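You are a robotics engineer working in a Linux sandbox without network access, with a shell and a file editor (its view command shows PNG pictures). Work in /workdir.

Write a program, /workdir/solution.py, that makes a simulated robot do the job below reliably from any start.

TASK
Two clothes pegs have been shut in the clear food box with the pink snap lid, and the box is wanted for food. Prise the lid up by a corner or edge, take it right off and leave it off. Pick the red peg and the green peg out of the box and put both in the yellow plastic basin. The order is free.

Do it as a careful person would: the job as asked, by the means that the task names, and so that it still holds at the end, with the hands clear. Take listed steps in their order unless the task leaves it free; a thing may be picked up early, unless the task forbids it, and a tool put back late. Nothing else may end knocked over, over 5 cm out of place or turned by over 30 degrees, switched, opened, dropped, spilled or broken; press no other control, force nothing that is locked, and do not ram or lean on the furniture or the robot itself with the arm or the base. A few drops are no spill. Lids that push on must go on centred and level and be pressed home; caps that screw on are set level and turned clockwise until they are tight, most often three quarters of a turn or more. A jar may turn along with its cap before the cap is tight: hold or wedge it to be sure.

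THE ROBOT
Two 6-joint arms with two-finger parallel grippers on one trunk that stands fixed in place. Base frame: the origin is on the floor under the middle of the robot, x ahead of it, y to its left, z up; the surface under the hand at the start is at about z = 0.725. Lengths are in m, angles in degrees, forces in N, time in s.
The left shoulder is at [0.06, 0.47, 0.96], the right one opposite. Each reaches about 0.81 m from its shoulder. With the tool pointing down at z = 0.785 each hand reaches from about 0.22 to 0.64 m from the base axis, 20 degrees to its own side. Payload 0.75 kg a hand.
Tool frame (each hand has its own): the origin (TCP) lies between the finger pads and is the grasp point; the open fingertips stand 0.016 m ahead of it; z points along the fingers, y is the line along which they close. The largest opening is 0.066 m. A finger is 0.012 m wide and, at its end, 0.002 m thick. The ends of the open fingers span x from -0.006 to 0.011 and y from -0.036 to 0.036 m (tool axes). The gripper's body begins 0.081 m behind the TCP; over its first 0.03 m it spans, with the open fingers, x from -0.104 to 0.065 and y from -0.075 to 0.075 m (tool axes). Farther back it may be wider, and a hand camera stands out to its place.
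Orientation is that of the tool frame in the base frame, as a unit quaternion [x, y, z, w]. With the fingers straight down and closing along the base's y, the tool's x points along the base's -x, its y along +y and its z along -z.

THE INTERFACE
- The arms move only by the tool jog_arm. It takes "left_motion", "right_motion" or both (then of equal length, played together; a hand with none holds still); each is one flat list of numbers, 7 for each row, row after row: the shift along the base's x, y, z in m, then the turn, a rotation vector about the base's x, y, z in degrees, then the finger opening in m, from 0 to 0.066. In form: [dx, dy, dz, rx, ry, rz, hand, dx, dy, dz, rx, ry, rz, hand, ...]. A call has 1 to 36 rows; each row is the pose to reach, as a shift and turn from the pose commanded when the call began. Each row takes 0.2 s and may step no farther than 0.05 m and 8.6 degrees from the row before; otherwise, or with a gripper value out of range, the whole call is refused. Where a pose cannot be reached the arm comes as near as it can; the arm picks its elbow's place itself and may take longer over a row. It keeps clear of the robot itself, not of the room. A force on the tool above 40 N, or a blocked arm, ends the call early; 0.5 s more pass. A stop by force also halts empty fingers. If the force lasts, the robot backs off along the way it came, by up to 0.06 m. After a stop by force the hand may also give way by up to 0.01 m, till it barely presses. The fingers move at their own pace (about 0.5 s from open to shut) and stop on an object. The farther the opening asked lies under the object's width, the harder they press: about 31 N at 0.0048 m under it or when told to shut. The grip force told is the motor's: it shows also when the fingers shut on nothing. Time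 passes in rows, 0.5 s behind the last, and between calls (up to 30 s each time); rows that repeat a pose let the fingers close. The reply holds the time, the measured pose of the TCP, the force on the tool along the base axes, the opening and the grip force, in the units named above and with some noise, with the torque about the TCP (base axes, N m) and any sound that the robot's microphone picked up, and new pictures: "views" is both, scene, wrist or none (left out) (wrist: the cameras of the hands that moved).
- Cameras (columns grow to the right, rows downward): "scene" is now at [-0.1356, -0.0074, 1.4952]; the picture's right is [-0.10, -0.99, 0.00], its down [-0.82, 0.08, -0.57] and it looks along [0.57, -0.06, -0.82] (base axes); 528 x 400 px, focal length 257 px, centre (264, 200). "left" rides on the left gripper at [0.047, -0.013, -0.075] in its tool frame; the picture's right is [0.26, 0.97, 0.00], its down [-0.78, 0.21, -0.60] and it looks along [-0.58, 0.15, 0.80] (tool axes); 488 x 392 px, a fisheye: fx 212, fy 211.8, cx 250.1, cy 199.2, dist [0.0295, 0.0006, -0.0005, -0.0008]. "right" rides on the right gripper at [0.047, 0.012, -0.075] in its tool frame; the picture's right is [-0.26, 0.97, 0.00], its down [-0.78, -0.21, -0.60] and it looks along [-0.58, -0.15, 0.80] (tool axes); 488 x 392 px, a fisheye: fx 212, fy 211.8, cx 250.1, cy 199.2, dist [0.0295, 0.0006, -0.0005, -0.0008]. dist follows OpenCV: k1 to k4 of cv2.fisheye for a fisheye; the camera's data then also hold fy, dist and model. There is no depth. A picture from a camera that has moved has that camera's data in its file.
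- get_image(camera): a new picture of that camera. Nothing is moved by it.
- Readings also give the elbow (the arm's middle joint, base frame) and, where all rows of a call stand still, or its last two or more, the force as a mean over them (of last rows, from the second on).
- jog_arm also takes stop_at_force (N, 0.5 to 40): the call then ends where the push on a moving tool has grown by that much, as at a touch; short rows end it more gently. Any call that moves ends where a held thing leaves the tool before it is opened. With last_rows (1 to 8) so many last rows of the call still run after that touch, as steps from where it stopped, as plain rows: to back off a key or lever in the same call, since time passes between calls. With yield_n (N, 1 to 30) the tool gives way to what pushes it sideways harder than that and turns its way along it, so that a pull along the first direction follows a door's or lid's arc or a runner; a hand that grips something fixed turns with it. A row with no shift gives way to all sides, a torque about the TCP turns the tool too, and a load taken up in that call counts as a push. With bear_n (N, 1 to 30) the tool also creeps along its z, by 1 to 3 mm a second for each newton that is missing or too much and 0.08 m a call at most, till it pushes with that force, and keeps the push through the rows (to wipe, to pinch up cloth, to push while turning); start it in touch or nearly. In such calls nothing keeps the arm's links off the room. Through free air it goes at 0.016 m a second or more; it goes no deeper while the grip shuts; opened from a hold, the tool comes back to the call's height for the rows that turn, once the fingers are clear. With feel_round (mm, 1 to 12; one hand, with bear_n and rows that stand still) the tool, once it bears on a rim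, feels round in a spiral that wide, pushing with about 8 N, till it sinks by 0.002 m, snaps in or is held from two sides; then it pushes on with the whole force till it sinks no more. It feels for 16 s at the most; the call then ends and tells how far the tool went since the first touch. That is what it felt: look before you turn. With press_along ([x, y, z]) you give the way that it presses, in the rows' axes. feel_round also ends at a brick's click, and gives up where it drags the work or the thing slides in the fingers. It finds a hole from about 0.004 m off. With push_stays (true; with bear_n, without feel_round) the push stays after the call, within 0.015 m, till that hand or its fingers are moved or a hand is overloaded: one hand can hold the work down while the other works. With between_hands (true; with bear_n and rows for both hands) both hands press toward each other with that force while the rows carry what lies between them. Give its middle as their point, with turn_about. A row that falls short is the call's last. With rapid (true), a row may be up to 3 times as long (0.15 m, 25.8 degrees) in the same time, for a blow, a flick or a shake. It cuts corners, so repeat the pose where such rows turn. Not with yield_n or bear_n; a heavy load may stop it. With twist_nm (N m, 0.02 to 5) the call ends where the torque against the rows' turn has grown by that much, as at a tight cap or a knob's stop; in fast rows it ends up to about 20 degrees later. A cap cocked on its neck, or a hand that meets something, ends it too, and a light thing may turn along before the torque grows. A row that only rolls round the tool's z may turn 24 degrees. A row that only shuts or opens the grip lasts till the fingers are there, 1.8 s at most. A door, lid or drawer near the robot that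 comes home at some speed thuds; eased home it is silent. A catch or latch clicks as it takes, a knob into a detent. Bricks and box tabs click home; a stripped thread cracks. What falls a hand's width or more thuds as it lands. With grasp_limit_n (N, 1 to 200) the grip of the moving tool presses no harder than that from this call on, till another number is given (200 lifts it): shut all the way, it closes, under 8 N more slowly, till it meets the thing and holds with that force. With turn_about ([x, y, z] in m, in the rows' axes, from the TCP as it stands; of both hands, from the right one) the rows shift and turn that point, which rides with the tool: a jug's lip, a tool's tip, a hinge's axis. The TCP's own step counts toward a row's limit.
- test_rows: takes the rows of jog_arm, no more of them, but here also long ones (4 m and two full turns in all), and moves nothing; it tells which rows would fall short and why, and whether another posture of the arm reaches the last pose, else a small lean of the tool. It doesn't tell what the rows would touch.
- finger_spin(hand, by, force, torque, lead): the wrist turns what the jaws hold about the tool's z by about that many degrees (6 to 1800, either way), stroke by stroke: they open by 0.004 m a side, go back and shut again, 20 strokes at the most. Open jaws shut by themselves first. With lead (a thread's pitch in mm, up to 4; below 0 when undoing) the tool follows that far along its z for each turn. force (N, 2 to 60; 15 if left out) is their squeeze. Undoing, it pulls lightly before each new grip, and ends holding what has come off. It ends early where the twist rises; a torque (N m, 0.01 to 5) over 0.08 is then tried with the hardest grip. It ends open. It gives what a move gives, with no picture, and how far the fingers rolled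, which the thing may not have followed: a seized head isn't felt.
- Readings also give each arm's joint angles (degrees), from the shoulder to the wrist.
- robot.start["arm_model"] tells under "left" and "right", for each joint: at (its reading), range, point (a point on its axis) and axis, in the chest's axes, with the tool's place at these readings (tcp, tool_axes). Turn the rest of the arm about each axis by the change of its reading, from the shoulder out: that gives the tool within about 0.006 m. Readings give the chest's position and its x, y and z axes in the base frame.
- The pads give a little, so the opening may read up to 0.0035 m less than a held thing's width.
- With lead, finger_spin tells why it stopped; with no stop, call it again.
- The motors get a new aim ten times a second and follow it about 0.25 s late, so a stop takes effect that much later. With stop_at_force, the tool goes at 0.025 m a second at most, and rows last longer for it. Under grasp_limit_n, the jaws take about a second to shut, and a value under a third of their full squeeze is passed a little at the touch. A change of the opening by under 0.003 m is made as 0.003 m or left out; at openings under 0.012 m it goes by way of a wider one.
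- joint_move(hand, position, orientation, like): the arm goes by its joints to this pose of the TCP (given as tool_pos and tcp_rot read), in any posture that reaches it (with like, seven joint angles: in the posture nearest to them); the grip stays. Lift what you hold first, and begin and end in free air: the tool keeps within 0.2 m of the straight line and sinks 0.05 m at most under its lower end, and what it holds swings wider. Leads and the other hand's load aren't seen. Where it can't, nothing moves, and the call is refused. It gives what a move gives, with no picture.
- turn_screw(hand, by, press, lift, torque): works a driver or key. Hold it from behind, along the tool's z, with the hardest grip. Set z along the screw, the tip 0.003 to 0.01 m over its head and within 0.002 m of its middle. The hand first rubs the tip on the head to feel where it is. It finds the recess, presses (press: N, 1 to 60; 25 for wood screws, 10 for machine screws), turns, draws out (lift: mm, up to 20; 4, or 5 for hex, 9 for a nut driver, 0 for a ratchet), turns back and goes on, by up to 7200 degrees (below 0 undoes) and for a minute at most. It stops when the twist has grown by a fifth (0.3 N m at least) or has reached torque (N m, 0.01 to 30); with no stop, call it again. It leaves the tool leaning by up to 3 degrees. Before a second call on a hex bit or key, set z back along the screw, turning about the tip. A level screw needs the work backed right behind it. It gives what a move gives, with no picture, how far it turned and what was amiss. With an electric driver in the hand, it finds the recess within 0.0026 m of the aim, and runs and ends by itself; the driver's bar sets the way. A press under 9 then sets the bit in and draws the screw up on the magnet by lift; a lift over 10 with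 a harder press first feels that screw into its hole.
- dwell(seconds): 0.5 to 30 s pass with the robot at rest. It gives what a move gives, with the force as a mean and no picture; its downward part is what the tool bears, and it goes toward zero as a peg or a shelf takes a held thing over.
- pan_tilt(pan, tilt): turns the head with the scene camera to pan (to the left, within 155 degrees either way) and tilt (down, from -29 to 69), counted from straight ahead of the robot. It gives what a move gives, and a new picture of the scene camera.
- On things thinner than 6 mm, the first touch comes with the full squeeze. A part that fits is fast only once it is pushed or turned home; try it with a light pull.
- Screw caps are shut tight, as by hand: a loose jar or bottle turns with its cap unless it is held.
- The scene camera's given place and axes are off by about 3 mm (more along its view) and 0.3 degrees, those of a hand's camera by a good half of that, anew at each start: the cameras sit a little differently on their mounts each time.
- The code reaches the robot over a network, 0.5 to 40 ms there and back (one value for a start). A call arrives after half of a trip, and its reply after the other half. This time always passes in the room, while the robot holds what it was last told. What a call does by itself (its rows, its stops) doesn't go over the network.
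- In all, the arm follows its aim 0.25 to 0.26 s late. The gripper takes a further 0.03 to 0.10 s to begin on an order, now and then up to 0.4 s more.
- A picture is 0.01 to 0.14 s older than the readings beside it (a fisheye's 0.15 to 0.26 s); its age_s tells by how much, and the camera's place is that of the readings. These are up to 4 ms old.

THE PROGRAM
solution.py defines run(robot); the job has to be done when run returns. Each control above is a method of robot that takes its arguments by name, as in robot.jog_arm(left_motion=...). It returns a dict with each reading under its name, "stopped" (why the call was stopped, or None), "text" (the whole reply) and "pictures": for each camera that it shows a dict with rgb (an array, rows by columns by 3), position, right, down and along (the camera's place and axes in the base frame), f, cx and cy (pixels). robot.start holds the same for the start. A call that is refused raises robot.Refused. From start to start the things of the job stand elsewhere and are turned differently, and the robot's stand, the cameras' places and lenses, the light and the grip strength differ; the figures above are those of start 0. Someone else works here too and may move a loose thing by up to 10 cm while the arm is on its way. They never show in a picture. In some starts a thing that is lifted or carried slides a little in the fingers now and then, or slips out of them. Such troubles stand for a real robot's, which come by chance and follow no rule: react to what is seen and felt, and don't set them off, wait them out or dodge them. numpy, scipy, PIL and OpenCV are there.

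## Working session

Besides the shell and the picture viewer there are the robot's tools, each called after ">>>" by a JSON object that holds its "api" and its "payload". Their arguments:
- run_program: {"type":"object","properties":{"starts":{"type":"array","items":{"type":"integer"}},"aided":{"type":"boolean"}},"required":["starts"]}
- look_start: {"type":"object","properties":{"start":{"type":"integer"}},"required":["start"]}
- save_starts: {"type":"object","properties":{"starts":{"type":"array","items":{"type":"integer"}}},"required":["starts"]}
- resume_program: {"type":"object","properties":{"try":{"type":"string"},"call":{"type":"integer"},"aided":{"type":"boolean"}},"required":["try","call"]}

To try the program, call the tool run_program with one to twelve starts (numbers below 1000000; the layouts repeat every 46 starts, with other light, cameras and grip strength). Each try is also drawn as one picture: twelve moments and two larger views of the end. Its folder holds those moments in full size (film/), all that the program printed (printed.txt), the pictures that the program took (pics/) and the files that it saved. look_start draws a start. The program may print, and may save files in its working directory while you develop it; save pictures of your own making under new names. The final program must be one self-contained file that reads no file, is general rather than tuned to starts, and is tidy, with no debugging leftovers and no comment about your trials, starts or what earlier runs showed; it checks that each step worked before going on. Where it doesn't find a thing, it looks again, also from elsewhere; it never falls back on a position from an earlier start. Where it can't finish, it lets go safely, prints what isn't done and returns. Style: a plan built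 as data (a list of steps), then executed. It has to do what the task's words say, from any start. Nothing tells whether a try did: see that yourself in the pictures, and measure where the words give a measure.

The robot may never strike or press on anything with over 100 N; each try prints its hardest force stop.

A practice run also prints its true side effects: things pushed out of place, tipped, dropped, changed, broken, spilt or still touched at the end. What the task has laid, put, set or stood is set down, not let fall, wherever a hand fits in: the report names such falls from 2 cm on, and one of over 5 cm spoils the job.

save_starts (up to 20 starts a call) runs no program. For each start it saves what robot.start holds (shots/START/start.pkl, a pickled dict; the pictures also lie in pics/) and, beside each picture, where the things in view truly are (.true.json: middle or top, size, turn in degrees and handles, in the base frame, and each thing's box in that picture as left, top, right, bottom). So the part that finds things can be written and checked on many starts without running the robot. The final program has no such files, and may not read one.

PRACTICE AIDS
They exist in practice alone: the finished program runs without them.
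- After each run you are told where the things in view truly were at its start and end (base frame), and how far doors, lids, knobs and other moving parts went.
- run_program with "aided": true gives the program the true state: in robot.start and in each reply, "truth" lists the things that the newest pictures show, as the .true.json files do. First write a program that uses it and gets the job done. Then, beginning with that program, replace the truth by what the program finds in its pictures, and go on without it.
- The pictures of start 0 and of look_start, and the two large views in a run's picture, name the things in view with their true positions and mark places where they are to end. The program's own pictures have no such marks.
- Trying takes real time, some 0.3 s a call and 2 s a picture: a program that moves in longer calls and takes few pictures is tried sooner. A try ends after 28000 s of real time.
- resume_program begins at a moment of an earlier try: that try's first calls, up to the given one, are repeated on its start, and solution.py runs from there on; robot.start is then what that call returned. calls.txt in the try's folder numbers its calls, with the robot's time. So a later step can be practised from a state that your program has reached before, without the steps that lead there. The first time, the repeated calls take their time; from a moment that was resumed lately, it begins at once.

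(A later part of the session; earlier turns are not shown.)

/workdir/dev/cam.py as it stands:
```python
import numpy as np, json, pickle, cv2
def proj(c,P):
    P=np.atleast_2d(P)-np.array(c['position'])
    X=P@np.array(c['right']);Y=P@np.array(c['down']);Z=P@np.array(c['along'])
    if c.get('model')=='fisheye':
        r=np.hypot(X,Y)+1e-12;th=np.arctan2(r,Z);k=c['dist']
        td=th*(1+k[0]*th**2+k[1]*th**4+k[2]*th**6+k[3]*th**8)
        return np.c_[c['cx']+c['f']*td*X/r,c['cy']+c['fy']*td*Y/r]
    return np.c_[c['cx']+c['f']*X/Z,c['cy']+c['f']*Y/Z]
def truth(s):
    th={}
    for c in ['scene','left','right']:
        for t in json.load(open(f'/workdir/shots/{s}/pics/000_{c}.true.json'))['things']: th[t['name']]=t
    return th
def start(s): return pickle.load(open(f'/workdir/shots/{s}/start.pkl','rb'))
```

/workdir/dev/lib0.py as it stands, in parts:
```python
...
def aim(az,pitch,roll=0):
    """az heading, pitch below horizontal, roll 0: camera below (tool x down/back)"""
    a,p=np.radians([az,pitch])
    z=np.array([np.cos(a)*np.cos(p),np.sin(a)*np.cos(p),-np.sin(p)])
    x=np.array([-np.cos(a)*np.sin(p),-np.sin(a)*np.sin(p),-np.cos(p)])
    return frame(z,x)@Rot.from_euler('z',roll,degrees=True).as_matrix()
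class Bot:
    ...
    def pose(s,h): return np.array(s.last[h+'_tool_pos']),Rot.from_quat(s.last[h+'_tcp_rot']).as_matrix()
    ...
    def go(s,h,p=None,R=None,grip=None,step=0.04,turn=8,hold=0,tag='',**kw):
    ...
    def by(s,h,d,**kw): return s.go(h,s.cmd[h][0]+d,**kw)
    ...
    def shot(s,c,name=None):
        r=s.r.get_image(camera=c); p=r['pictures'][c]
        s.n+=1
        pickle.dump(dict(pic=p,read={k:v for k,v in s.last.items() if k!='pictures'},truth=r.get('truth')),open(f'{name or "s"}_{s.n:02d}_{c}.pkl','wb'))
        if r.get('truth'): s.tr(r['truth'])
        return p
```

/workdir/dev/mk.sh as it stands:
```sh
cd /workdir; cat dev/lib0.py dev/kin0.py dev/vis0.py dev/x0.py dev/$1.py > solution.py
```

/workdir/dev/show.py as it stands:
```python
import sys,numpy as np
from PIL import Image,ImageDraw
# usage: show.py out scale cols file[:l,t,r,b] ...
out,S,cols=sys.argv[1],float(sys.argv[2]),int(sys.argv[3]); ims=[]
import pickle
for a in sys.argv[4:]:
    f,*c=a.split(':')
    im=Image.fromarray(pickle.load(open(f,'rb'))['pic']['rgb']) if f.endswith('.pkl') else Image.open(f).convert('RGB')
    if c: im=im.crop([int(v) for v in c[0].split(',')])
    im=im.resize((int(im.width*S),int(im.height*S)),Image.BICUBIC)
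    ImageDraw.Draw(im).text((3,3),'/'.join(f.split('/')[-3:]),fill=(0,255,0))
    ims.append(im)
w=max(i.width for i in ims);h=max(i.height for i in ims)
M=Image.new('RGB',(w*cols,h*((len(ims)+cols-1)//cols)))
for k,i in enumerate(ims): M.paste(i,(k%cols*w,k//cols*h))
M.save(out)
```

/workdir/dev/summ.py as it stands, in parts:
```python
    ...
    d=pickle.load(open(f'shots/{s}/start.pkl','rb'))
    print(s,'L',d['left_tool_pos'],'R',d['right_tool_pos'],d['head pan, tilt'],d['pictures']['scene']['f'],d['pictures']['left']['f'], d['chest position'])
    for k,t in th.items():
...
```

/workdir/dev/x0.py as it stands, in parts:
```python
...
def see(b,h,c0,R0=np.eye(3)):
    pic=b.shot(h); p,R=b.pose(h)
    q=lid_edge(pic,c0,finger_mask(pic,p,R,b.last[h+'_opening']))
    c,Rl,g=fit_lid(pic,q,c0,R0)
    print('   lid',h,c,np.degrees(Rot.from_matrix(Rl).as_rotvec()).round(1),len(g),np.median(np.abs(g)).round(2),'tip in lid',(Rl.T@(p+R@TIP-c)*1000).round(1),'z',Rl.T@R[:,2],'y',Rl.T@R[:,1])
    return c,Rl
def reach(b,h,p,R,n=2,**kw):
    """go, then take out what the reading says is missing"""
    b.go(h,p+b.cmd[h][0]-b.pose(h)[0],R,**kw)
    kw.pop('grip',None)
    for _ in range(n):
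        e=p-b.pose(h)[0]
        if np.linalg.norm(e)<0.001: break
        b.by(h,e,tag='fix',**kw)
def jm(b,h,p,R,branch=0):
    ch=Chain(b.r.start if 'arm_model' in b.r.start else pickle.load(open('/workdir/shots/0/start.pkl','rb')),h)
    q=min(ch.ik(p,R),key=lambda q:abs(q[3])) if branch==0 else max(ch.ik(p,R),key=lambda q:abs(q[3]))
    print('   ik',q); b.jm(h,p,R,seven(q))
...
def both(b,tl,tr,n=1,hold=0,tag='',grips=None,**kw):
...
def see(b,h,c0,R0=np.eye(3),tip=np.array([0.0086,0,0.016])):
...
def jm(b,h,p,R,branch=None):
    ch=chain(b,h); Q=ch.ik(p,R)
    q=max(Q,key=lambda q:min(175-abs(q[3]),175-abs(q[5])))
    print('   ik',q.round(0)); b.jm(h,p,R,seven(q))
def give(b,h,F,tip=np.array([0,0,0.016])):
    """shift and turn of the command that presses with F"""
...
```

View /workdir/dev/m0.png

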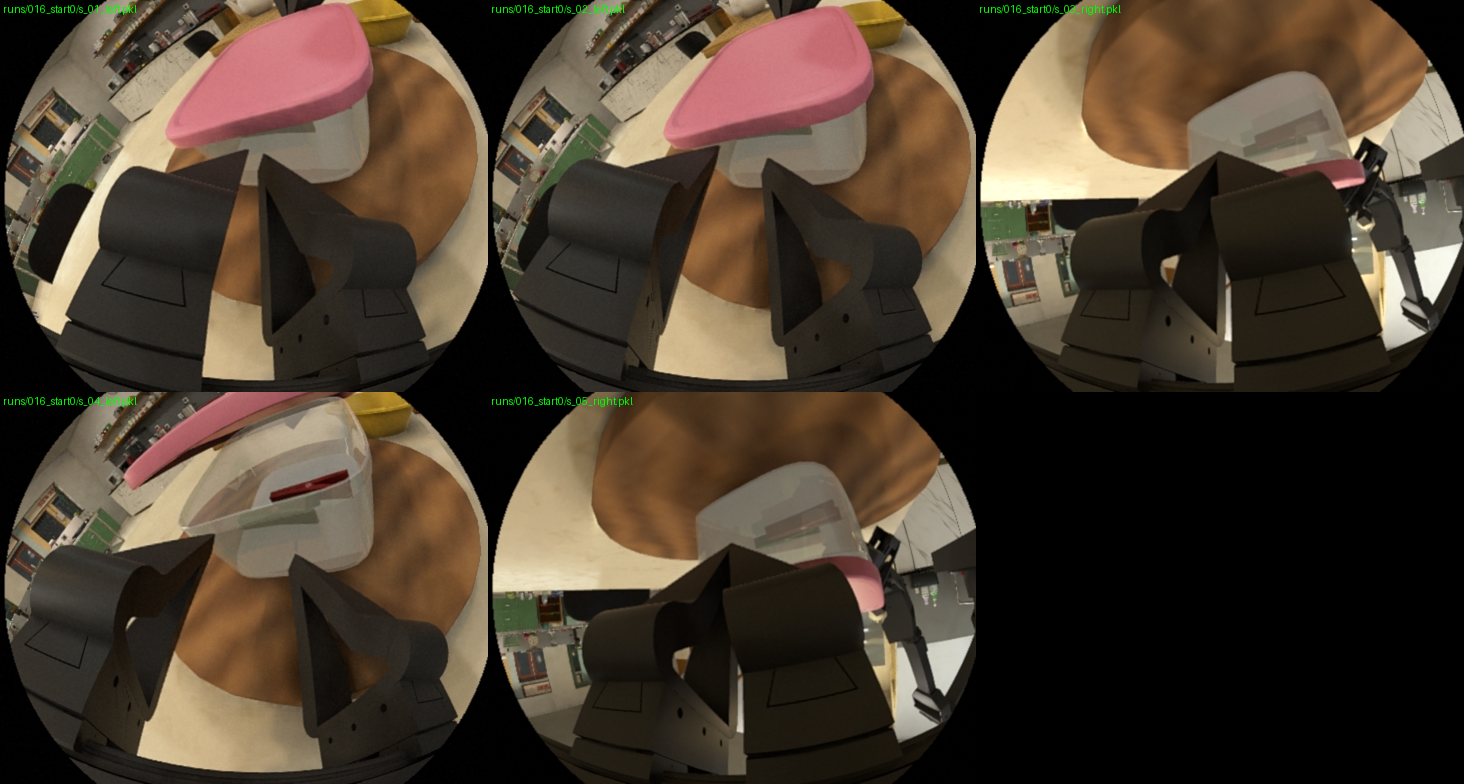

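```bash
cd /workdir; cat > dev/e11.py <<'E'
def run(robot):
    b=Bot(robot); b.grip={'left':0.008,'right':0.0}
    cl,Rl=see(b,'left',np.array([0.461,0.022,0.82]))
    pr,Rr=b.pose('right')
    reach(b,'right',pr+[0,-0.003,-0.012],Rr,n=1)
    reach(b,'right',pr+[0,0.006,-0.012],Rr,n=1)
    cl,Rl=see(b,'left',cl,Rl)
    for H in(5,5,5,5):
        dl,Al=give(b,'left',np.array([0,-H,0])); dr,Ar=give(b,'right',np.array([0,H,0]))
        both(b,(b.cmd['left'][0]+dl,Al@b.cmd['left'][1]),(b.cmd['right'][0]+dr,Ar@b.cmd['right'][1]),n=2,tag='sq')
        cl,Rl=see(b,'left',cl,Rl)
        b.go('left',grip=0.04,hold=1,tag='open')
        cl,Rl=see(b,'left',cl,Rl)
        if b.last['stopped'] or b.last.get('heard'): break
        b.go('left',grip=0.008,hold=1,tag='close')
    b.shot('right')
E
dev/mk.sh e11
```

```text
(no output)
```

>>> {"api": "resume_program", "payload": {"try": "runs/014_start0", "call": 20, "aided": true}}

```text
start 0: the program ran to its end; ended at 22 s after 11 calls; force stops 0; side effects: food box is still touched; board is still touched; food box/cap is still touched; picture: runs/017_start0/film.png
truly, at the start (base frame, m): food box middle [0.45, 0.02, 0.789], turned 90.0 degrees; plastic basin middle [0.364, -0.228, 0.751], turned -159.0 degrees; lid middle [0.45, 0.02, 0.816], turned 90.0 degrees; round chopping board middle [0.47, 0.02, 0.742], turned 90.0 degrees; clothes peg middle [0.651, 0.214, 0.73], turned 90.0 degrees; clothes peg jaw middle [0.651, 0.225, 0.73], turned to -0.0 degrees (shut 0.0, open 26.0)
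truly, at the end (base frame, m): food box middle [0.458, 0.022, 0.792], turned 95.0 degrees; clothes peg middle [0.452, 0.014, 0.774], turned 96.0 degrees; plastic basin middle [0.364, -0.228, 0.751], turned -159.0 degrees; clothes peg jaw middle [0.472, 0.047, 0.772], turned to -0.0 degrees (shut 0.0, open 26.0); lid middle [0.458, 0.023, 0.822], turned 94.0 degrees; clothes peg jaw middle [0.45, 0.025, 0.773], turned to -0.0 degrees (shut 0.0, open 26.0); round chopping board middle [0.47, 0.02, 0.742], turned 90.0 degrees
truly, parts that move: clothes peg jaw turns from 0 (shut) to 26 (open) degrees: -0 at the start, -0 to -0 on the way, -0 at the end; clothes peg jaw turns from 0 (shut) to 26 (open) degrees: -0 at the start, -0 to -0 on the way, -0 at the end; clothes peg jaw turns from 0 (shut) to 26 (open) degrees: -0 at the start, -0 to -0 on the way, -0 at the end; clothes peg jaw turns from 0 (shut) to 26 (open) degrees: -0 at the start, -0 to -0 on the way, -0 at the end; clothes peg jaw turns from 0 (shut) to 26 (open) degrees: -0 at the start, -0 to -0 on the way, -0 at the end; clothes peg jaw turns from 0 (shut) to 26 (open) degrees: -0 at the start, -0 to -0 on the way, -0 at the end; clothes peg jaw turns from 0 (shut) to 26 (open) degrees: -0 at the start, -0 to -0 on the way, -0 at the end; clothes peg jaw turns from 0 (shut) to 26 (open) degrees: -0 at the start, -0 to -0 on the way, -0 at the end
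     lid [461.  22. 820.] [-0.5 -2.1  1.4] 0.2 tip [  0.8  75.7 -18.5] y [-0.72 -0.15 -0.67] lid [0.451, 0.021, 0.816] 90.0 0 box [0.451, 0.021, 0.789] 90.0 0
[17.7]  r [451.3 -73.9 803.3] e [1.3 2.1 3.9] re [ 0.1 -0.5  0.1] F [0.0, 2.3, 5.0] T [-0.4, -0.07, -0.21] 0.0 24.4  
[18.4] fix r [450.3 -74.9 799.5] e [1.6 3.2 4. ] re [ 0.2 -0.7  0.2] F [2.4, 4.7, 5.5] T [-0.42, -0.04, -0.15] 0.0 24.4  
[19.1]  r [446.2 -72.3 795.1] e [-2.2 -2.1 -0.3] re [ 0.  -0.   0.3] F [-9.7, -10.9, 7.2] T [0.38, 0.04, 0.19] 0.0 24.5  
[19.8] fix r [451.7 -69.7 796.3] e [-0.5 -4.8 -3.4] re [-0.2  0.3 -0.2] F [-12.0, -13.6, 8.0] T [0.46, 0.05, 0.27] 0.0 24.2  
     lid [464.  22. 820.] [-0.8 -2.   3.4] 0.24 tip [  0.4  75.1 -19. ] y [-0.72 -0.12 -0.68] lid [0.455, 0.021, 0.817] 93.0 0 box [0.455, 0.02, 0.789] 93.0 0
[20.9] sq l [460.7 115.9 798. ] e [ 4.7  6.  -3.8] re [0.3 0.2 1.6] F [-4.3, 11.8, 8.0] T [0.02, 0.01, -0.17] 0.007 0.0  
[20.9] sq r [454.3 -67.8 798.4] e [ 4.6 -9.8 -5.9] re [-0.7  0.4 -0.8] F [-12.6, -19.1, 8.2] T [0.32, 0.07, 0.15] 0.0 24.1  
     lid [467.  24. 821.] [-1.6 -2.1  3.8] 0.21 tip [  0.4  75.1 -19. ] y [-0.72 -0.12 -0.68] lid [0.457, 0.022, 0.818] 92.0 1 box [0.457, 0.021, 0.79] 92.0 1
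[22.1] open l [462.1 116.5 798.7] e [ 6.1  6.6 -3.1] re [0.3 0.1 1.9] F [-6.1, 12.9, 8.6] T [0.29, 0.18, 0.06] 0.0386 0.1  {'heard': 'pop'}
     lid [468.  24. 825.] [-2.7 -2.7  5.1] 0.18 tip [  2.2  75.4 -21.1] y [-0.73 -0.09 -0.68] lid [0.458, 0.023, 0.822] 94.0 2 box [0.458, 0.022, 0.792] 95.0 3
       food box [0.458, 0.022, 0.792] 95.0 3 [0.759, 0.825]
       lid [0.458, 0.023, 0.822] 94.0 2 [0.814, 0.83]
```

```bash
cd /workdir; cat runs/017_start0/printed.txt | cut -c1-170 | head -14; python3 dev/show.py dev/m0.png 0.8 4 runs/017_start0/s_*.pkl
```

```text
     lid [461.  22. 820.] [-0.5 -2.1  1.4] 0.2 tip [  0.8  75.7 -18.5] y [-0.72 -0.15 -0.67] lid [0.451, 0.021, 0.816] 90.0 0 box [0.451, 0.021, 0.789] 90.0 0
[17.7]  r [451.3 -73.9 803.3] e [1.3 2.1 3.9] re [ 0.1 -0.5  0.1] F [0.0, 2.3, 5.0] T [-0.4, -0.07, -0.21] 0.0 24.4  
[18.4] fix r [450.3 -74.9 799.5] e [1.6 3.2 4. ] re [ 0.2 -0.7  0.2] F [2.4, 4.7, 5.5] T [-0.42, -0.04, -0.15] 0.0 24.4  
[19.1]  r [446.2 -72.3 795.1] e [-2.2 -2.1 -0.3] re [ 0.  -0.   0.3] F [-9.7, -10.9, 7.2] T [0.38, 0.04, 0.19] 0.0 24.5  
[19.8] fix r [451.7 -69.7 796.3] e [-0.5 -4.8 -3.4] re [-0.2  0.3 -0.2] F [-12.0, -13.6, 8.0] T [0.46, 0.05, 0.27] 0.0 24.2  
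     lid [464.  22. 820.] [-0.8 -2.   3.4] 0.24 tip [  0.4  75.1 -19. ] y [-0.72 -0.12 -0.68] lid [0.455, 0.021, 0.817] 93.0 0 box [0.455, 0.02, 0.789] 93.0 0
[20.9] sq l [460.7 115.9 798. ] e [ 4.7  6.  -3.8] re [0.3 0.2 1.6] F [-4.3, 11.8, 8.0] T [0.02, 0.01, -0.17] 0.007 0.0  
[20.9] sq r [454.3 -67.8 798.4] e [ 4.6 -9.8 -5.9] re [-0.7  0.4 -0.8] F [-12.6, -19.1, 8.2] T [0.32, 0.07, 0.15] 0.0 24.1  
     lid [467.  24. 821.] [-1.6 -2.1  3.8] 0.21 tip [  0.4  75.1 -19. ] y [-0.72 -0.12 -0.68] lid [0.457, 0.022, 0.818] 92.0 1 box [0.457, 0.021, 0.79] 92.0 1
[22.1] open l [462.1 116.5 798.7] e [ 6.1  6.6 -3.1] re [0.3 0.1 1.9] F [-6.1, 12.9, 8.6] T [0.29, 0.18, 0.06] 0.0386 0.1  {'heard': 'pop'}
     lid [468.  24. 825.] [-2.7 -2.7  5.1] 0.18 tip [  2.2  75.4 -21.1] y [-0.73 -0.09 -0.68] lid [0.458, 0.023, 0.822] 94.0 2 box [0.458, 0.022, 0.792] 95.0 3
       food box [0.458, 0.022, 0.792] 95.0 3 [0.759, 0.825]
       lid [0.458, 0.023, 0.822] 94.0 2 [0.814, 0.83]
```

View /workdir/dev/m0.png

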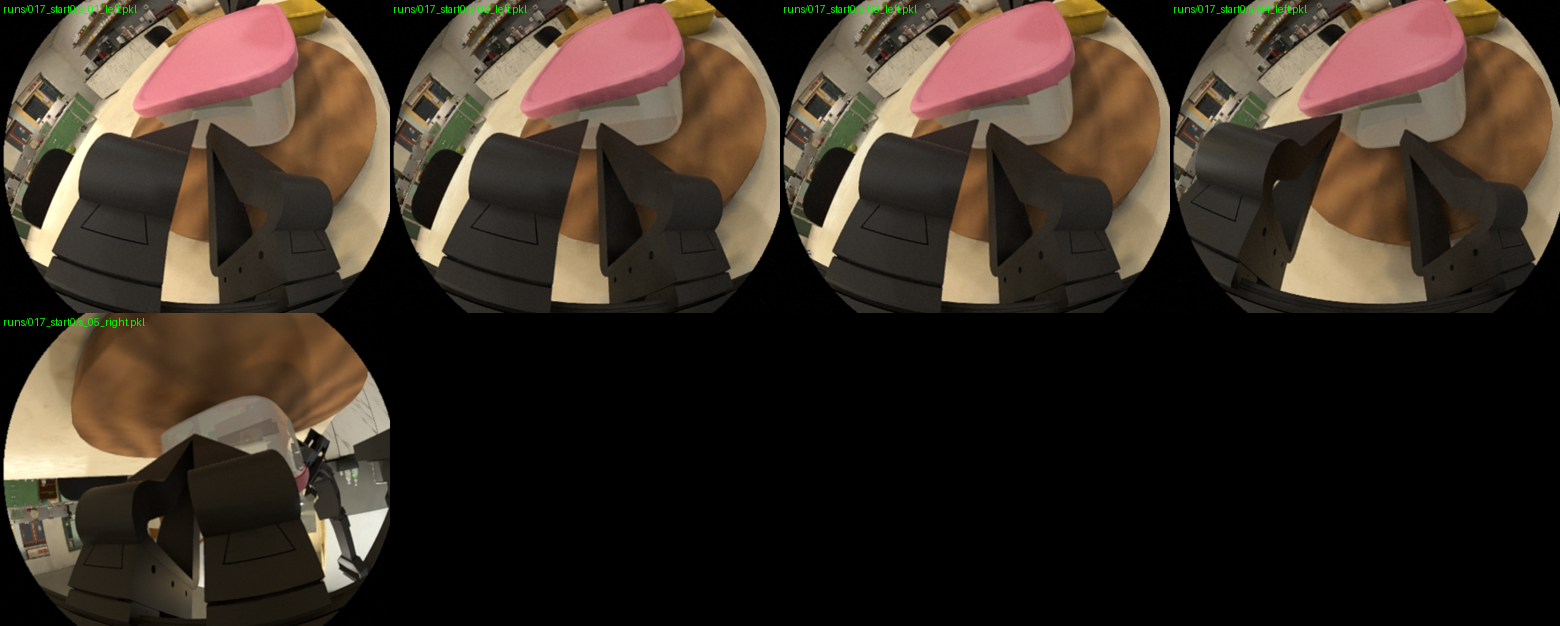

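```bash
cd /workdir; cat runs/017_start0/calls.txt | tail -3 | tr '\n' ';'; cat > dev/e12.py <<'E'
def run(robot):
    b=Bot(robot); b.grip={'left':0.04,'right':0.0}
    tip=np.array([0.004,0,0.016])
    cl,Rl=see(b,'left',np.array([0.468,0.024,0.825]))
    both(b,(b.cmd['left'][0]+[0,0.03,0.0],b.cmd['left'][1]),(b.cmd['right'][0]+[0,-0.022,-0.008],b.cmd['right'][1]),n=4,hold=2,tag='off')
    b.by('left',[0,0,0.03],hold=2)
    cl,Rl=see(b,'left',cl,Rl)
    R=Rl@aim(-90,10,270)
    reach(b,'left',cl+Rl@[0,0.095,0.004]-R@tip,R,grip=0.032,hold=1)
    b.shot('left')
    reach(b,'left',cl+Rl@[0,0.072,0.004]-R@tip,R,n=1,step=0.006,hold=1)
    b.shot('left')
    b.go('left',grip=0.0,hold=3); b.shot('left')
    b.by('left',[0,0,0.08],step=0.01); b.shot('left'); b.shot('scene')
    b.last=robot.dwell(seconds=5); b.shot('left')
    print(b.last['left_joint angles'])
E
dev/mk.sh e12
```

```text
29 22.1 s jog_arm;30 22.1 s get_image;31 22.2 s get_image;
```

>>> {"api": "resume_program", "payload": {"try": "runs/017_start0", "call": 31, "aided": true}}

```text
start 0: the program ran to its end; ended at 41 s after 18 calls; force stops 0; side effects: food box/cap is still touched; picture: runs/018_start0/film.png
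truly, at the start (base frame, m): food box middle [0.45, 0.02, 0.789], turned 90.0 degrees; plastic basin middle [0.364, -0.228, 0.751], turned -159.0 degrees; lid middle [0.45, 0.02, 0.816], turned 90.0 degrees; round chopping board middle [0.47, 0.02, 0.742], turned 90.0 degrees; clothes peg middle [0.651, 0.214, 0.73], turned 90.0 degrees; clothes peg jaw middle [0.651, 0.225, 0.73], turned to -0.0 degrees (shut 0.0, open 26.0)
truly, at the end (base frame, m): food box middle [0.456, 0.03, 0.789], turned 93.0 degrees; clothes peg middle [0.449, 0.022, 0.769], turned 95.0 degrees; plastic basin middle [0.364, -0.228, 0.751], turned -159.0 degrees; clothes peg middle [0.471, 0.043, 0.769], turned 93.0 degrees; lid middle [0.458, 0.021, 0.868], turned 95.0 degrees; round chopping board middle [0.47, 0.02, 0.742], turned 90.0 degrees; clothes peg jaw middle [0.448, 0.033, 0.769], turned to -0.0 degrees (shut 0.0, open 26.0); clothes peg jaw middle [0.47, 0.054, 0.769], turned to -0.0 degrees (shut 0.0, open 26.0)
truly, parts that move: clothes peg jaw turns from 0 (shut) to 26 (open) degrees: -0 at the start, -0 to -0 on the way, -0 at the end; clothes peg jaw turns from 0 (shut) to 26 (open) degrees: -0 at the start, -0 to -0 on the way, -0 at the end; clothes peg jaw turns from 0 (shut) to 26 (open) degrees: -0 at the start, -0 to -0 on the way, -0 at the end; clothes peg jaw turns from 0 (shut) to 26 (open) degrees: -0 at the start, -0 to -0 on the way, -0 at the end; clothes peg jaw turns from 0 (shut) to 26 (open) degrees: -0 at the start, -0 to -0 on the way, -0 at the end; clothes peg jaw turns from 0 (shut) to 26 (open) degrees: -0 at the start, -0 to -0 on the way, -0 at the end; clothes peg jaw turns from 0 (shut) to 26 (open) degrees: -0 at the start, -0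 to -0 on the way, -0 at the end; clothes peg jaw turns from 0 (shut) to 26 (open) degrees: -0 at the start, -0 to -0 on the way, -0 at the end
     lid [468.  24. 825.] [-2.7 -2.7  5.1] 0.17 tip [  2.4  75.4 -21.4] y [-0.73 -0.09 -0.67] lid [0.458, 0.023, 0.822] 94.0 2 box [0.458, 0.022, 0.792] 95.0 3
[24.1] off l [452.3 134.  793.4] e [ -9.8 -12.4  -5.2] re [-0.1  0.4 -2. ] F [6.6, -5.6, -5.0] T [0.31, 0.27, 0.16] 0.0398 0.0  
[24.1] off r [449.8 -78.  792. ] e [-4.2 10.8  1.2] re [ 0.5 -0.2  1.1] F [5.6, 6.1, 0.3] T [-0.42, -0.08, -0.18] 0.0 24.8  
[25.2]  l [452.  135.9 815.8] e [-10.1 -10.5 -12.8] re [ 0.5  0.9 -2. ] F [6.3, -4.3, -13.4] T [-0.32, -0.2, 0.02] 0.0401 0.0  
     lid [466.  26. 821.] [-0.7 -2.   5.8] 0.19 tip [-2.2 92.8 -2.4] y [-0.74 -0.08 -0.67] lid [0.455, 0.024, 0.817] 95.0 0 box [0.455, 0.024, 0.789] 96.0 0
[27.6]  l [459.2 135.6 839.9] e [ -9.2 -11.4   0.4] re [ 1.   0.3 -2. ] F [-9.5, 2.3, 7.5] T [0.36, 0.02, 0.21] 0.0319 0.1  
[28.6] fix l [459.  137.5 827.8] e [ -8.4 -10.5   1.6] re [ 1.2  0.1 -2.1] F [-11.6, 2.4, 8.0] T [0.32, 0.01, 0.14] 0.0319 0.1  
[29.5] fix l [459.4 137.4 828. ] e [-7.3 -9.6  2.9] re [ 1.2 -0.  -2.2] F [-6.6, 1.7, 6.8] T [0.19, 0.04, 0.03] 0.0319 0.0  
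       food box [0.455, 0.024, 0.789] 96.0 0 [0.76, 0.817]
       lid [0.455, 0.024, 0.817] 95.0 0 [0.813, 0.822]
[31.1]  l [459.8 113.7 825.4] e [-8.  -9.5  1.3] re [ 1.1 -0.1 -2.3] F [-10.3, 5.8, 7.5] T [-0.24, -0.03, -0.27] 0.0319 0.1  
[32.0] fix l [459.8 113.1 825.5] e [ -8.8 -10.1  -0.2] re [ 1.2 -0.1 -2.3] F [-9.9, 5.4, 6.7] T [-0.21, -0.02, -0.33] 0.0319 0.1  
       food box [0.455, 0.024, 0.789] 96.0 0 [0.76, 0.817]
       lid [0.455, 0.024, 0.817] 95.0 0 [0.813, 0.822]
[33.5]  l [460.8 112.5 826.1] e [ -7.8 -10.7   0.4] re [ 0.9  0.1 -1.9] F [-1.1, 2.3, 3.3] T [-0.29, -0.03, -0.27] 0.0098 30.5  
       food box [0.456, 0.021, 0.789] 94.0 0 [0.76, 0.818]
       lid [0.456, 0.021, 0.818] 94.0 0 [0.813, 0.823]
[35.7]  l [462.4 112.  891. ] e [ -6.2 -11.2 -14.7] re [ 1.4  1.3 -1.7] F [12.7, -4.7, -10.8] T [-0.37, 0.06, -0.09] 0.0086 31.2  
       food box [0.456, 0.03, 0.789] 93.0 0 [0.76, 0.817]
       lid [0.458, 0.021, 0.868] 95.0 11 [0.847, 0.889]
       food box [0.456, 0.03, 0.789] 93.0 0 [0.76, 0.817]
       lid [0.458, 0.021, 0.868] 95.0 11 [0.847, 0.889]
       food box [0.456, 0.03, 0.789] 93.0 0 [0.76, 0.817]
       lid [0.458, 0.021, 0.868] 95.0 11 [0.847, 0.889]
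[22.7, 37.6, 0.0, 103.2, 104.4, 64.7, -52.3]
```

```bash
cd /workdir; cat runs/018_start0/printed.txt | cut -c1-170 | head -8; python3 dev/show.py dev/m0.png 0.8 4 runs/018_start0/s_*.pkl
```

```text
     lid [468.  24. 825.] [-2.7 -2.7  5.1] 0.17 tip [  2.4  75.4 -21.4] y [-0.73 -0.09 -0.67] lid [0.458, 0.023, 0.822] 94.0 2 box [0.458, 0.022, 0.792] 95.0 3
[24.1] off l [452.3 134.  793.4] e [ -9.8 -12.4  -5.2] re [-0.1  0.4 -2. ] F [6.6, -5.6, -5.0] T [0.31, 0.27, 0.16] 0.0398 0.0  
[24.1] off r [449.8 -78.  792. ] e [-4.2 10.8  1.2] re [ 0.5 -0.2  1.1] F [5.6, 6.1, 0.3] T [-0.42, -0.08, -0.18] 0.0 24.8  
[25.2]  l [452.  135.9 815.8] e [-10.1 -10.5 -12.8] re [ 0.5  0.9 -2. ] F [6.3, -4.3, -13.4] T [-0.32, -0.2, 0.02] 0.0401 0.0  
     lid [466.  26. 821.] [-0.7 -2.   5.8] 0.19 tip [-2.2 92.8 -2.4] y [-0.74 -0.08 -0.67] lid [0.455, 0.024, 0.817] 95.0 0 box [0.455, 0.024, 0.789] 96.0 0
[27.6]  l [459.2 135.6 839.9] e [ -9.2 -11.4   0.4] re [ 1.   0.3 -2. ] F [-9.5, 2.3, 7.5] T [0.36, 0.02, 0.21] 0.0319 0.1  
[28.6] fix l [459.  137.5 827.8] e [ -8.4 -10.5   1.6] re [ 1.2  0.1 -2.1] F [-11.6, 2.4, 8.0] T [0.32, 0.01, 0.14] 0.0319 0.1  
[29.5] fix l [459.4 137.4 828. ] e [-7.3 -9.6  2.9] re [ 1.2 -0.  -2.2] F [-6.6, 1.7, 6.8] T [0.19, 0.04, 0.03] 0.0319 0.0  
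```

View /workdir/dev/m0.png

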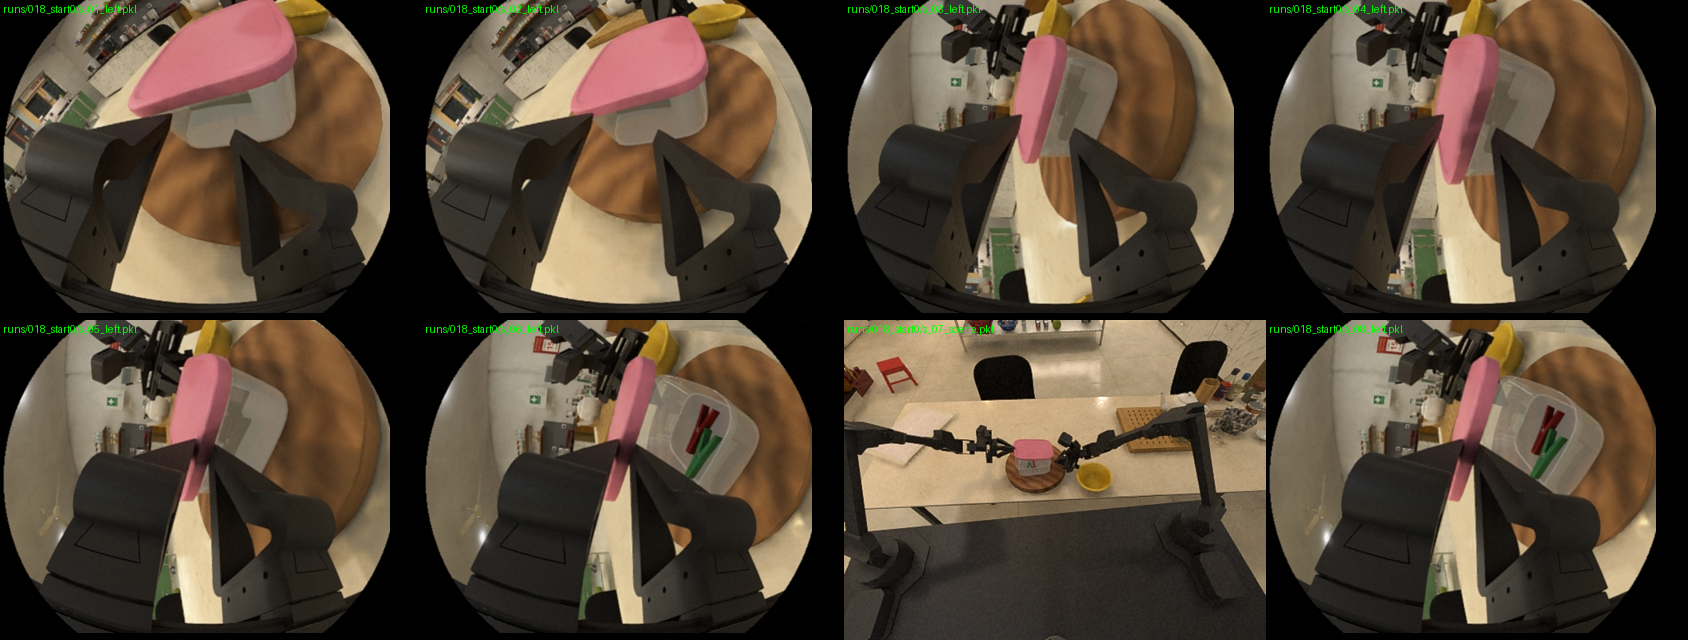

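```bash
cd /workdir; cat runs/018_start0/calls.txt | tail -2 | tr '\n' ';'; cat > dev/e13.py <<'E'
def run(robot):
    b=Bot(robot); b.grip={'left':0.0,'right':0.0}
    tip=np.array([0.004,0,0.016]); table=0.729
    b.by('right',[0,-0.05,0.15])
    b.by('left',[0,0,0.03])
    spot=np.array([0.46,0.35,table])
    R=aim(-90,22,270)
    reach(b,'left',spot+[0,0,0.15]-R@tip,R,n=0,step=0.025)
    reach(b,'left',spot+[0,0,0.06]-R@tip,R,n=1,step=0.01,hold=1)
    b.shot('left'); b.shot('scene')
    b.go('left',grip=0.014,hold=2); b.shot('left')
    for h,th in((0.04,30),(0.022,38),(0.012,44)):
        R=aim(-90,th,270)
        reach(b,'left',spot+[0,0,h]-R@tip,R,n=0,step=0.006,turn=3,hold=1); b.shot('left')
    b.shot('scene')
    b.by('left',[0,0.025,0.004],step=0.006); b.shot('left')
    b.by('left',[0,0,0.1]); b.shot('left')
    R=aim(0,90,90)
    jm(b,'left',np.array([0.45,0.03,0.87]),R); b.go('left',grip=0.026); b.shot('left'); b.shot('scene')
    b.by('left',[0,0,-0.05],hold=1); b.shot('left')
E
dev/mk.sh e13
```

```text
48 41.2 s dwell;49 41.2 s get_image;
```

>>> {"api": "resume_program", "payload": {"try": "runs/018_start0", "call": 49, "aided": true}}

```text
start 0: the program ran to its end; ended at 63 s after 26 calls; force stops 0; side effects: none; picture: runs/019_start0/film.png
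truly, at the start (base frame, m): food box middle [0.45, 0.02, 0.789], turned 90.0 degrees; plastic basin middle [0.364, -0.228, 0.751], turned -159.0 degrees; lid middle [0.45, 0.02, 0.816], turned 90.0 degrees; round chopping board middle [0.47, 0.02, 0.742], turned 90.0 degrees; clothes peg middle [0.651, 0.214, 0.73], turned 90.0 degrees; clothes peg jaw middle [0.651, 0.225, 0.73], turned to -0.0 degrees (shut 0.0, open 26.0)
truly, at the end (base frame, m): food box middle [0.456, 0.03, 0.789], turned 93.0 degrees; clothes peg middle [0.449, 0.022, 0.769], turned 95.0 degrees; plastic basin middle [0.364, -0.228, 0.751], turned -159.0 degrees; clothes peg middle [0.471, 0.043, 0.769], turned 93.0 degrees; clothes peg jaw middle [0.448, 0.033, 0.769], turned to -0.0 degrees (shut 0.0, open 26.0); clothes peg jaw middle [0.47, 0.054, 0.769], turned to -0.0 degrees (shut 0.0, open 26.0); round chopping board middle [0.47, 0.02, 0.742], turned 90.0 degrees; lid middle [0.454, 0.287, 0.73], turned 91.0 degrees; clothes peg middle [0.651, 0.214, 0.73], turned 90.0 degrees; clothes peg jaw middle [0.651, 0.225, 0.73], turned to -0.0 degrees (shut 0.0, open 26.0)
truly, parts that move: clothes peg jaw turns from 0 (shut) to 26 (open) degrees: -0 at the start, -0 to -0 on the way, -0 at the end; clothes peg jaw turns from 0 (shut) to 26 (open) degrees: -0 at the start, -0 to -0 on the way, -0 at the end; clothes peg jaw turns from 0 (shut) to 26 (open) degrees: -0 at the start, -0 to -0 on the way, -0 at the end; clothes peg jaw turns from 0 (shut) to 26 (open) degrees: -0 at the start, -0 to -0 on the way, -0 at the end; clothes peg jaw turns from 0 (shut) to 26 (open) degrees: -0 at the start, -0 to -0 on the way, -0 at the end; clothes peg jaw turns from 0 (shut) to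 26 (open) degrees: -0 at the start, -0 to -0 on the way, -0 at the end; clothes peg jaw turns from 0 (shut) to 26 (open) degrees: -0 at the start, -0 to -0 on the way, -0 at the end; clothes peg jaw turns from 0 (shut) to 26 (open) degrees: -0 at the start, -0 to -0 on the way, -0 at the end
[0.725, 0.793]
       food box [0.456, 0.03, 0.789] 93.0 0 [0.76, 0.817]
       lid [0.453, 0.279, 0.759] 90.0 21 [0.725, 0.793]
[51.2]  l [465.9 366.2 794.4] e [-2.1 -2.2 17.6] re [-1.1 -1.2 -0.7] F [-10.8, -2.1, 7.8] T [0.12, -0.05, 0.18] 0.0137 0.1  
       food box [0.456, 0.03, 0.789] 93.0 0 [0.76, 0.817]
       lid [0.454, 0.279, 0.757] 89.0 20 [0.725, 0.79]
[52.5]  l [461.1 364.6 767.9] e [-5.  -1.5  8.5] re [-1.7  0.1 -0.7] F [10.4, 3.0, -9.4] T [-0.35, 0.05, -0.07] 0.0137 0.0  
       food box [0.456, 0.03, 0.789] 93.0 0 [0.76, 0.817]
       lid [0.452, 0.278, 0.745] 91.0 10 [0.725, 0.764]
[53.9]  l [463.7 362.8 757.4] e [-5.3 -1.3  5.1] re [-1.7  0.2 -1.1] F [12.4, 3.3, -5.6] T [-0.38, 0.06, -0.11] 0.0142 1.9  
       food box [0.456, 0.03, 0.789] 93.0 0 [0.76, 0.817]
       lid [0.454, 0.276, 0.739] 90.0 6 [0.724, 0.753]
[55.0]  l [464.3 361.4 752.2] e [-5.  -1.4  5.2] re [-1.5  0.5 -0.9] F [13.2, 2.2, -5.1] T [-0.38, 0.13, -0.08] 0.0144 2.9  
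       food box [0.456, 0.03, 0.789] 93.0 0 [0.76, 0.817]
       lid [0.455, 0.275, 0.735] 90.0 4 [0.724, 0.746]
       food box [0.456, 0.03, 0.789] 93.0 0 [0.76, 0.817]
       lid [0.455, 0.275, 0.735] 90.0 4 [0.724, 0.746]
[57.3]  l [461.6 382.5 754.5] e [0. 0. 0.] re [0. 0. 0.] F [-3.3, -1.3, 1.3] T [0.17, -0.06, 0.09] 0.0137 0.1 STOP stopped in row 5 (left hand): the held thing left the tool; the commanded pose is now the measured one 
       food box [0.456, 0.03, 0.789] 93.0 0 [0.76, 0.817]
       lid [0.454, 0.287, 0.73] 91.0 0 [0.725, 0.734]
[58.4]  l [460.8 382.8 844.4] e [ -0.8   0.3 -10.1] re [-0.2  1.   0.1] F [10.8, -0.7, -7.0] T [0.14, -0.2, 0.27] 0.0137 0.1  
       food box [0.456, 0.03, 0.789] 93.0 0 [0.76, 0.817]
       lid [0.454, 0.287, 0.73] 91.0 0 [0.725, 0.734]
   ik [ 48.  59.  30.  -0.  91. -42.]
[60.6] jm l [447.7  33.3 861.2] e [-2.3  3.3 -8.8] re [0.7 1.2 0.2] F [-14.5, 16.0, 0.6] T [0.18, 0.34, 0.04] 0.0137 0.0  
[62.0]  l [446.9  33.2 862.5] e [-3.1  3.2 -7.5] re [0.7 1.4 0.2] F [0.3, -1.0, 1.6] T [0.34, 0.17, 0.05] 0.0257 0.1  
       food box [0.456, 0.03, 0.789] 93.0 0 [0.76, 0.817]
       lid [0.454, 0.287, 0.73] 91.0 0 [0.725, 0.734]
       food box [0.456, 0.03, 0.789] 93.0 0 [0.76, 0.817]
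       lid [0.454, 0.287, 0.73] 91.0 0 [0.725, 0.734]
[63.2]  l [448.4  31.7 815.7] e [-1.6  1.7 -4.3] re [0.5 0.3 0.2] F [4.1, -3.9, 4.3] T [0.2, 0.32, -0.04] 0.0257 0.0  
       food box [0.456, 0.03, 0.789] 93.0 0 [0.76, 0.817]
       lid [0.454, 0.287, 0.73] 91.0 0 [0.725, 0.734]
```

```bash
cd /workdir; grep -v 'food box' runs/019_start0/printed.txt | cut -c1-130 | head -16; python3 dev/show.py dev/m0.png 0.8 4 runs/019_start0/s_{01,03,05,06,07,08,09,11}*.pkl;  python3 dev/show.py dev/m1.png 1.6 2 runs/019_start0/s_{10,12}*.pkl
```

```text
[42.6]  r [ 450.8 -126.5  927.8] e [  1.9   2.7 -12.7] re [-0.1  1.  -0.2] F [8.5, 7.1, -6.3] T [-0.04, -0.21, -0.33] 0.0 24.4  
[43.3]  l [461.7 111.7 918.2] e [ 0.1 -0.4 -3.4] re [-0.   0.5 -0.1] F [3.5, -1.0, -8.8] T [-0.37, 0.05, -0.13] 0.0086 30.7  
[46.0]  l [462.6 361.8 901.3] e [-1.3 -3.4 12.9] re [-1.1 -0.7 -0.4] F [-9.7, -3.9, 0.9] T [0.21, -0.05, 0.33] 0.0086 31.4  
[48.9]  l [461.3 364.7 800.3] e [-4.  -3.6 18.2] re [-1.2 -1.1 -0.8] F [-10.8, -2.9, 7.4] T [-0.24, 0.08, -0.29] 0.0086 30.9  
[49.8] fix l [464.  365.9 794.7] e [-4.  -2.5 17.9] re [-1.1 -1.2 -0.8] F [-11.1, -2.6, 8.7] T [-0.16, 0.06, -0.23] 0.0086 31.1  
       lid [0.453, 0.279, 0.759] 90.0 21 [0.725, 0.793]
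       lid [0.453, 0.279, 0.759] 90.0 21 [0.725, 0.793]
[51.2]  l [465.9 366.2 794.4] e [-2.1 -2.2 17.6] re [-1.1 -1.2 -0.7] F [-10.8, -2.1, 7.8] T [0.12, -0.05, 0.18] 0.0137 0.1  
       lid [0.454, 0.279, 0.757] 89.0 20 [0.725, 0.79]
[52.5]  l [461.1 364.6 767.9] e [-5.  -1.5  8.5] re [-1.7  0.1 -0.7] F [10.4, 3.0, -9.4] T [-0.35, 0.05, -0.07] 0.0137 0.0  
       lid [0.452, 0.278, 0.745] 91.0 10 [0.725, 0.764]
[53.9]  l [463.7 362.8 757.4] e [-5.3 -1.3  5.1] re [-1.7  0.2 -1.1] F [12.4, 3.3, -5.6] T [-0.38, 0.06, -0.11] 0.0142 1.9  
       lid [0.454, 0.276, 0.739] 90.0 6 [0.724, 0.753]
[55.0]  l [464.3 361.4 752.2] e [-5.  -1.4  5.2] re [-1.5  0.5 -0.9] F [13.2, 2.2, -5.1] T [-0.38, 0.13, -0.08] 0.0144 2.9  
       lid [0.455, 0.275, 0.735] 90.0 4 [0.724, 0.746]
       lid [0.455, 0.275, 0.735] 90.0 4 [0.724, 0.746]
```

View /workdir/dev/m0.png

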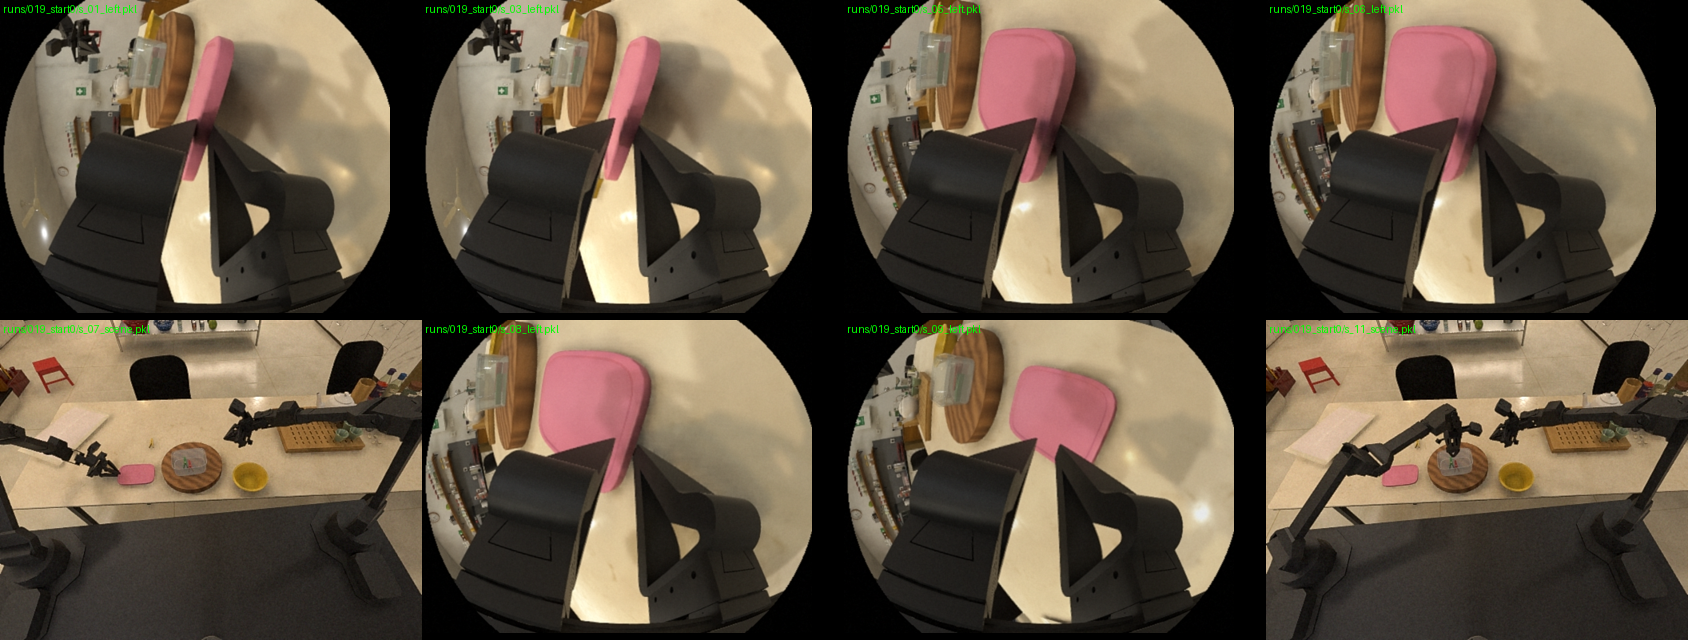

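View /workdir/dev/m1.png

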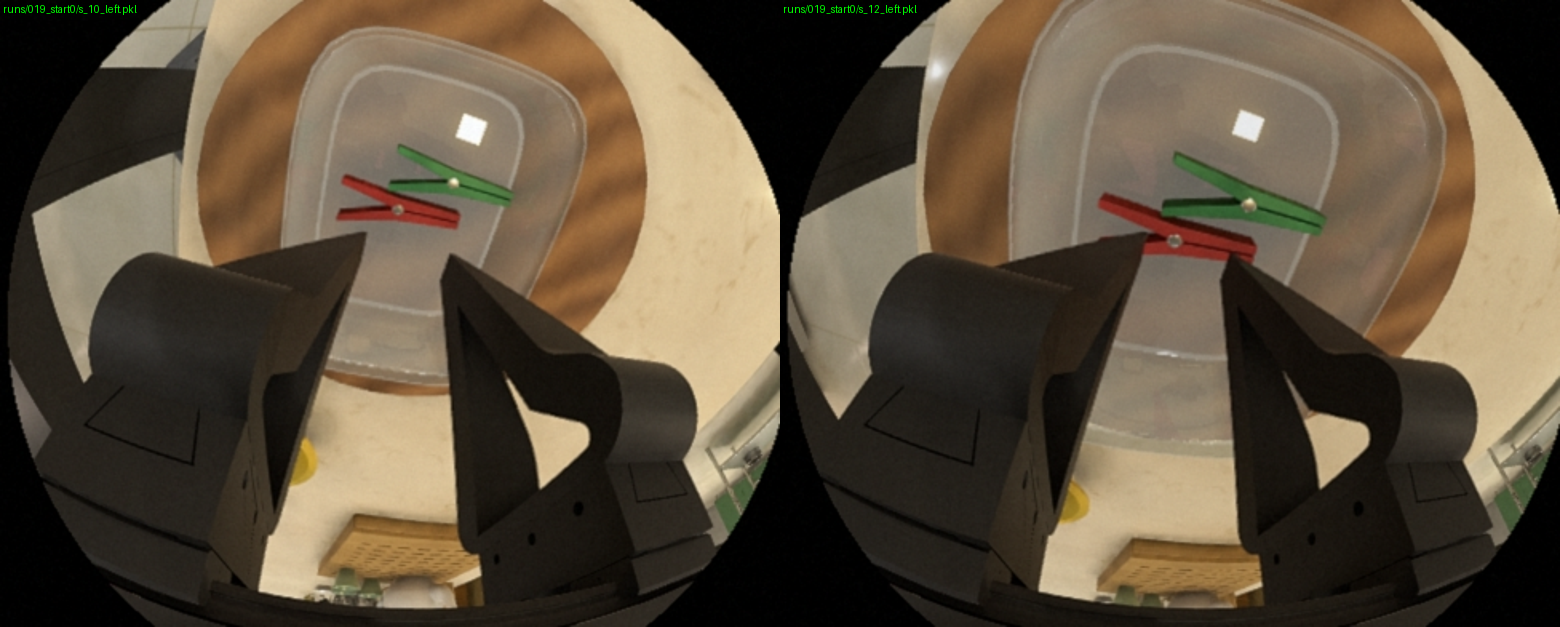

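```bash
cd /workdir; cat > dev/t11.py <<'E'
import sys; sys.path.insert(0,'dev')
from cam import *
from PIL import Image
ims=[]
for s in (0,36,23,43,25,17):
    st=start(s); T=truth(s); b=np.array(T['food box']['centre']); pic=st['pictures']['scene']
    X,Y=np.meshgrid(np.arange(0.55,-0.4,-0.003),np.arange(0.8,-0.7,-0.003),indexing='ij')
    P=np.c_[X.ravel()+b[0],Y.ravel()+b[1],np.full(X.size,0.725)]
    q=proj(pic,P).astype(np.float32).reshape(X.shape+(2,))
    im=cv2.remap(pic['rgb'],q[...,0],q[...,1],cv2.INTER_LINEAR)
    for d in np.arange(-0.6,0.81,0.1):
        for e in np.arange(-0.3,0.51,0.1): cv2.circle(im,(int((0.8-d)/0.003),int((0.55-e)/0.003)),1,(0,0,255),-1)
    cv2.putText(im,f"{s} {b[:2]} {st['head pan, tilt']}",(5,15),0,0.5,(0,255,0)); ims.append(im)
Image.fromarray(np.vstack([np.hstack(ims[:3]),np.hstack(ims[3:])])).save('dev/m0.png')
print([ (s,start(s)['head pan, tilt']) for s in range(0,46,4)])
print(start(0).keys())
E
python3 dev/t11.py
```

```text
[(0, [-5.9, 55.3]), (4, [-2.8, 45.3]), (8, [20.6, 43.7]), (12, [8.0, 47.2]), (16, [3.2, 44.3]), (20, [9.9, 57.8]), (24, [7.7, 61.8]), (28, [4.6, 52.2]), (32, [-9.5, 45.2]), (36, [14.9, 54.6]), (40, [-26.6, 56.3]), (44, [7.9, 47.5])]
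dict_keys(['stopped', 'text', 'clock', 'left_tool_pos', 'left_tcp_rot', 'left_wrist_force', 'left_torque', 'left_opening', 'left_grasp_force', 'left_joint angles', 'left_elbow', 'right_tool_pos', 'right_tcp_rot', 'right_wrist_force', 'right_torque', 'right_opening', 'right_grasp_force', 'right_joint angles', 'right_elbow', 'chest position', 'chest axes', 'head pan, tilt', 'pictures', 'arm_model'])
```

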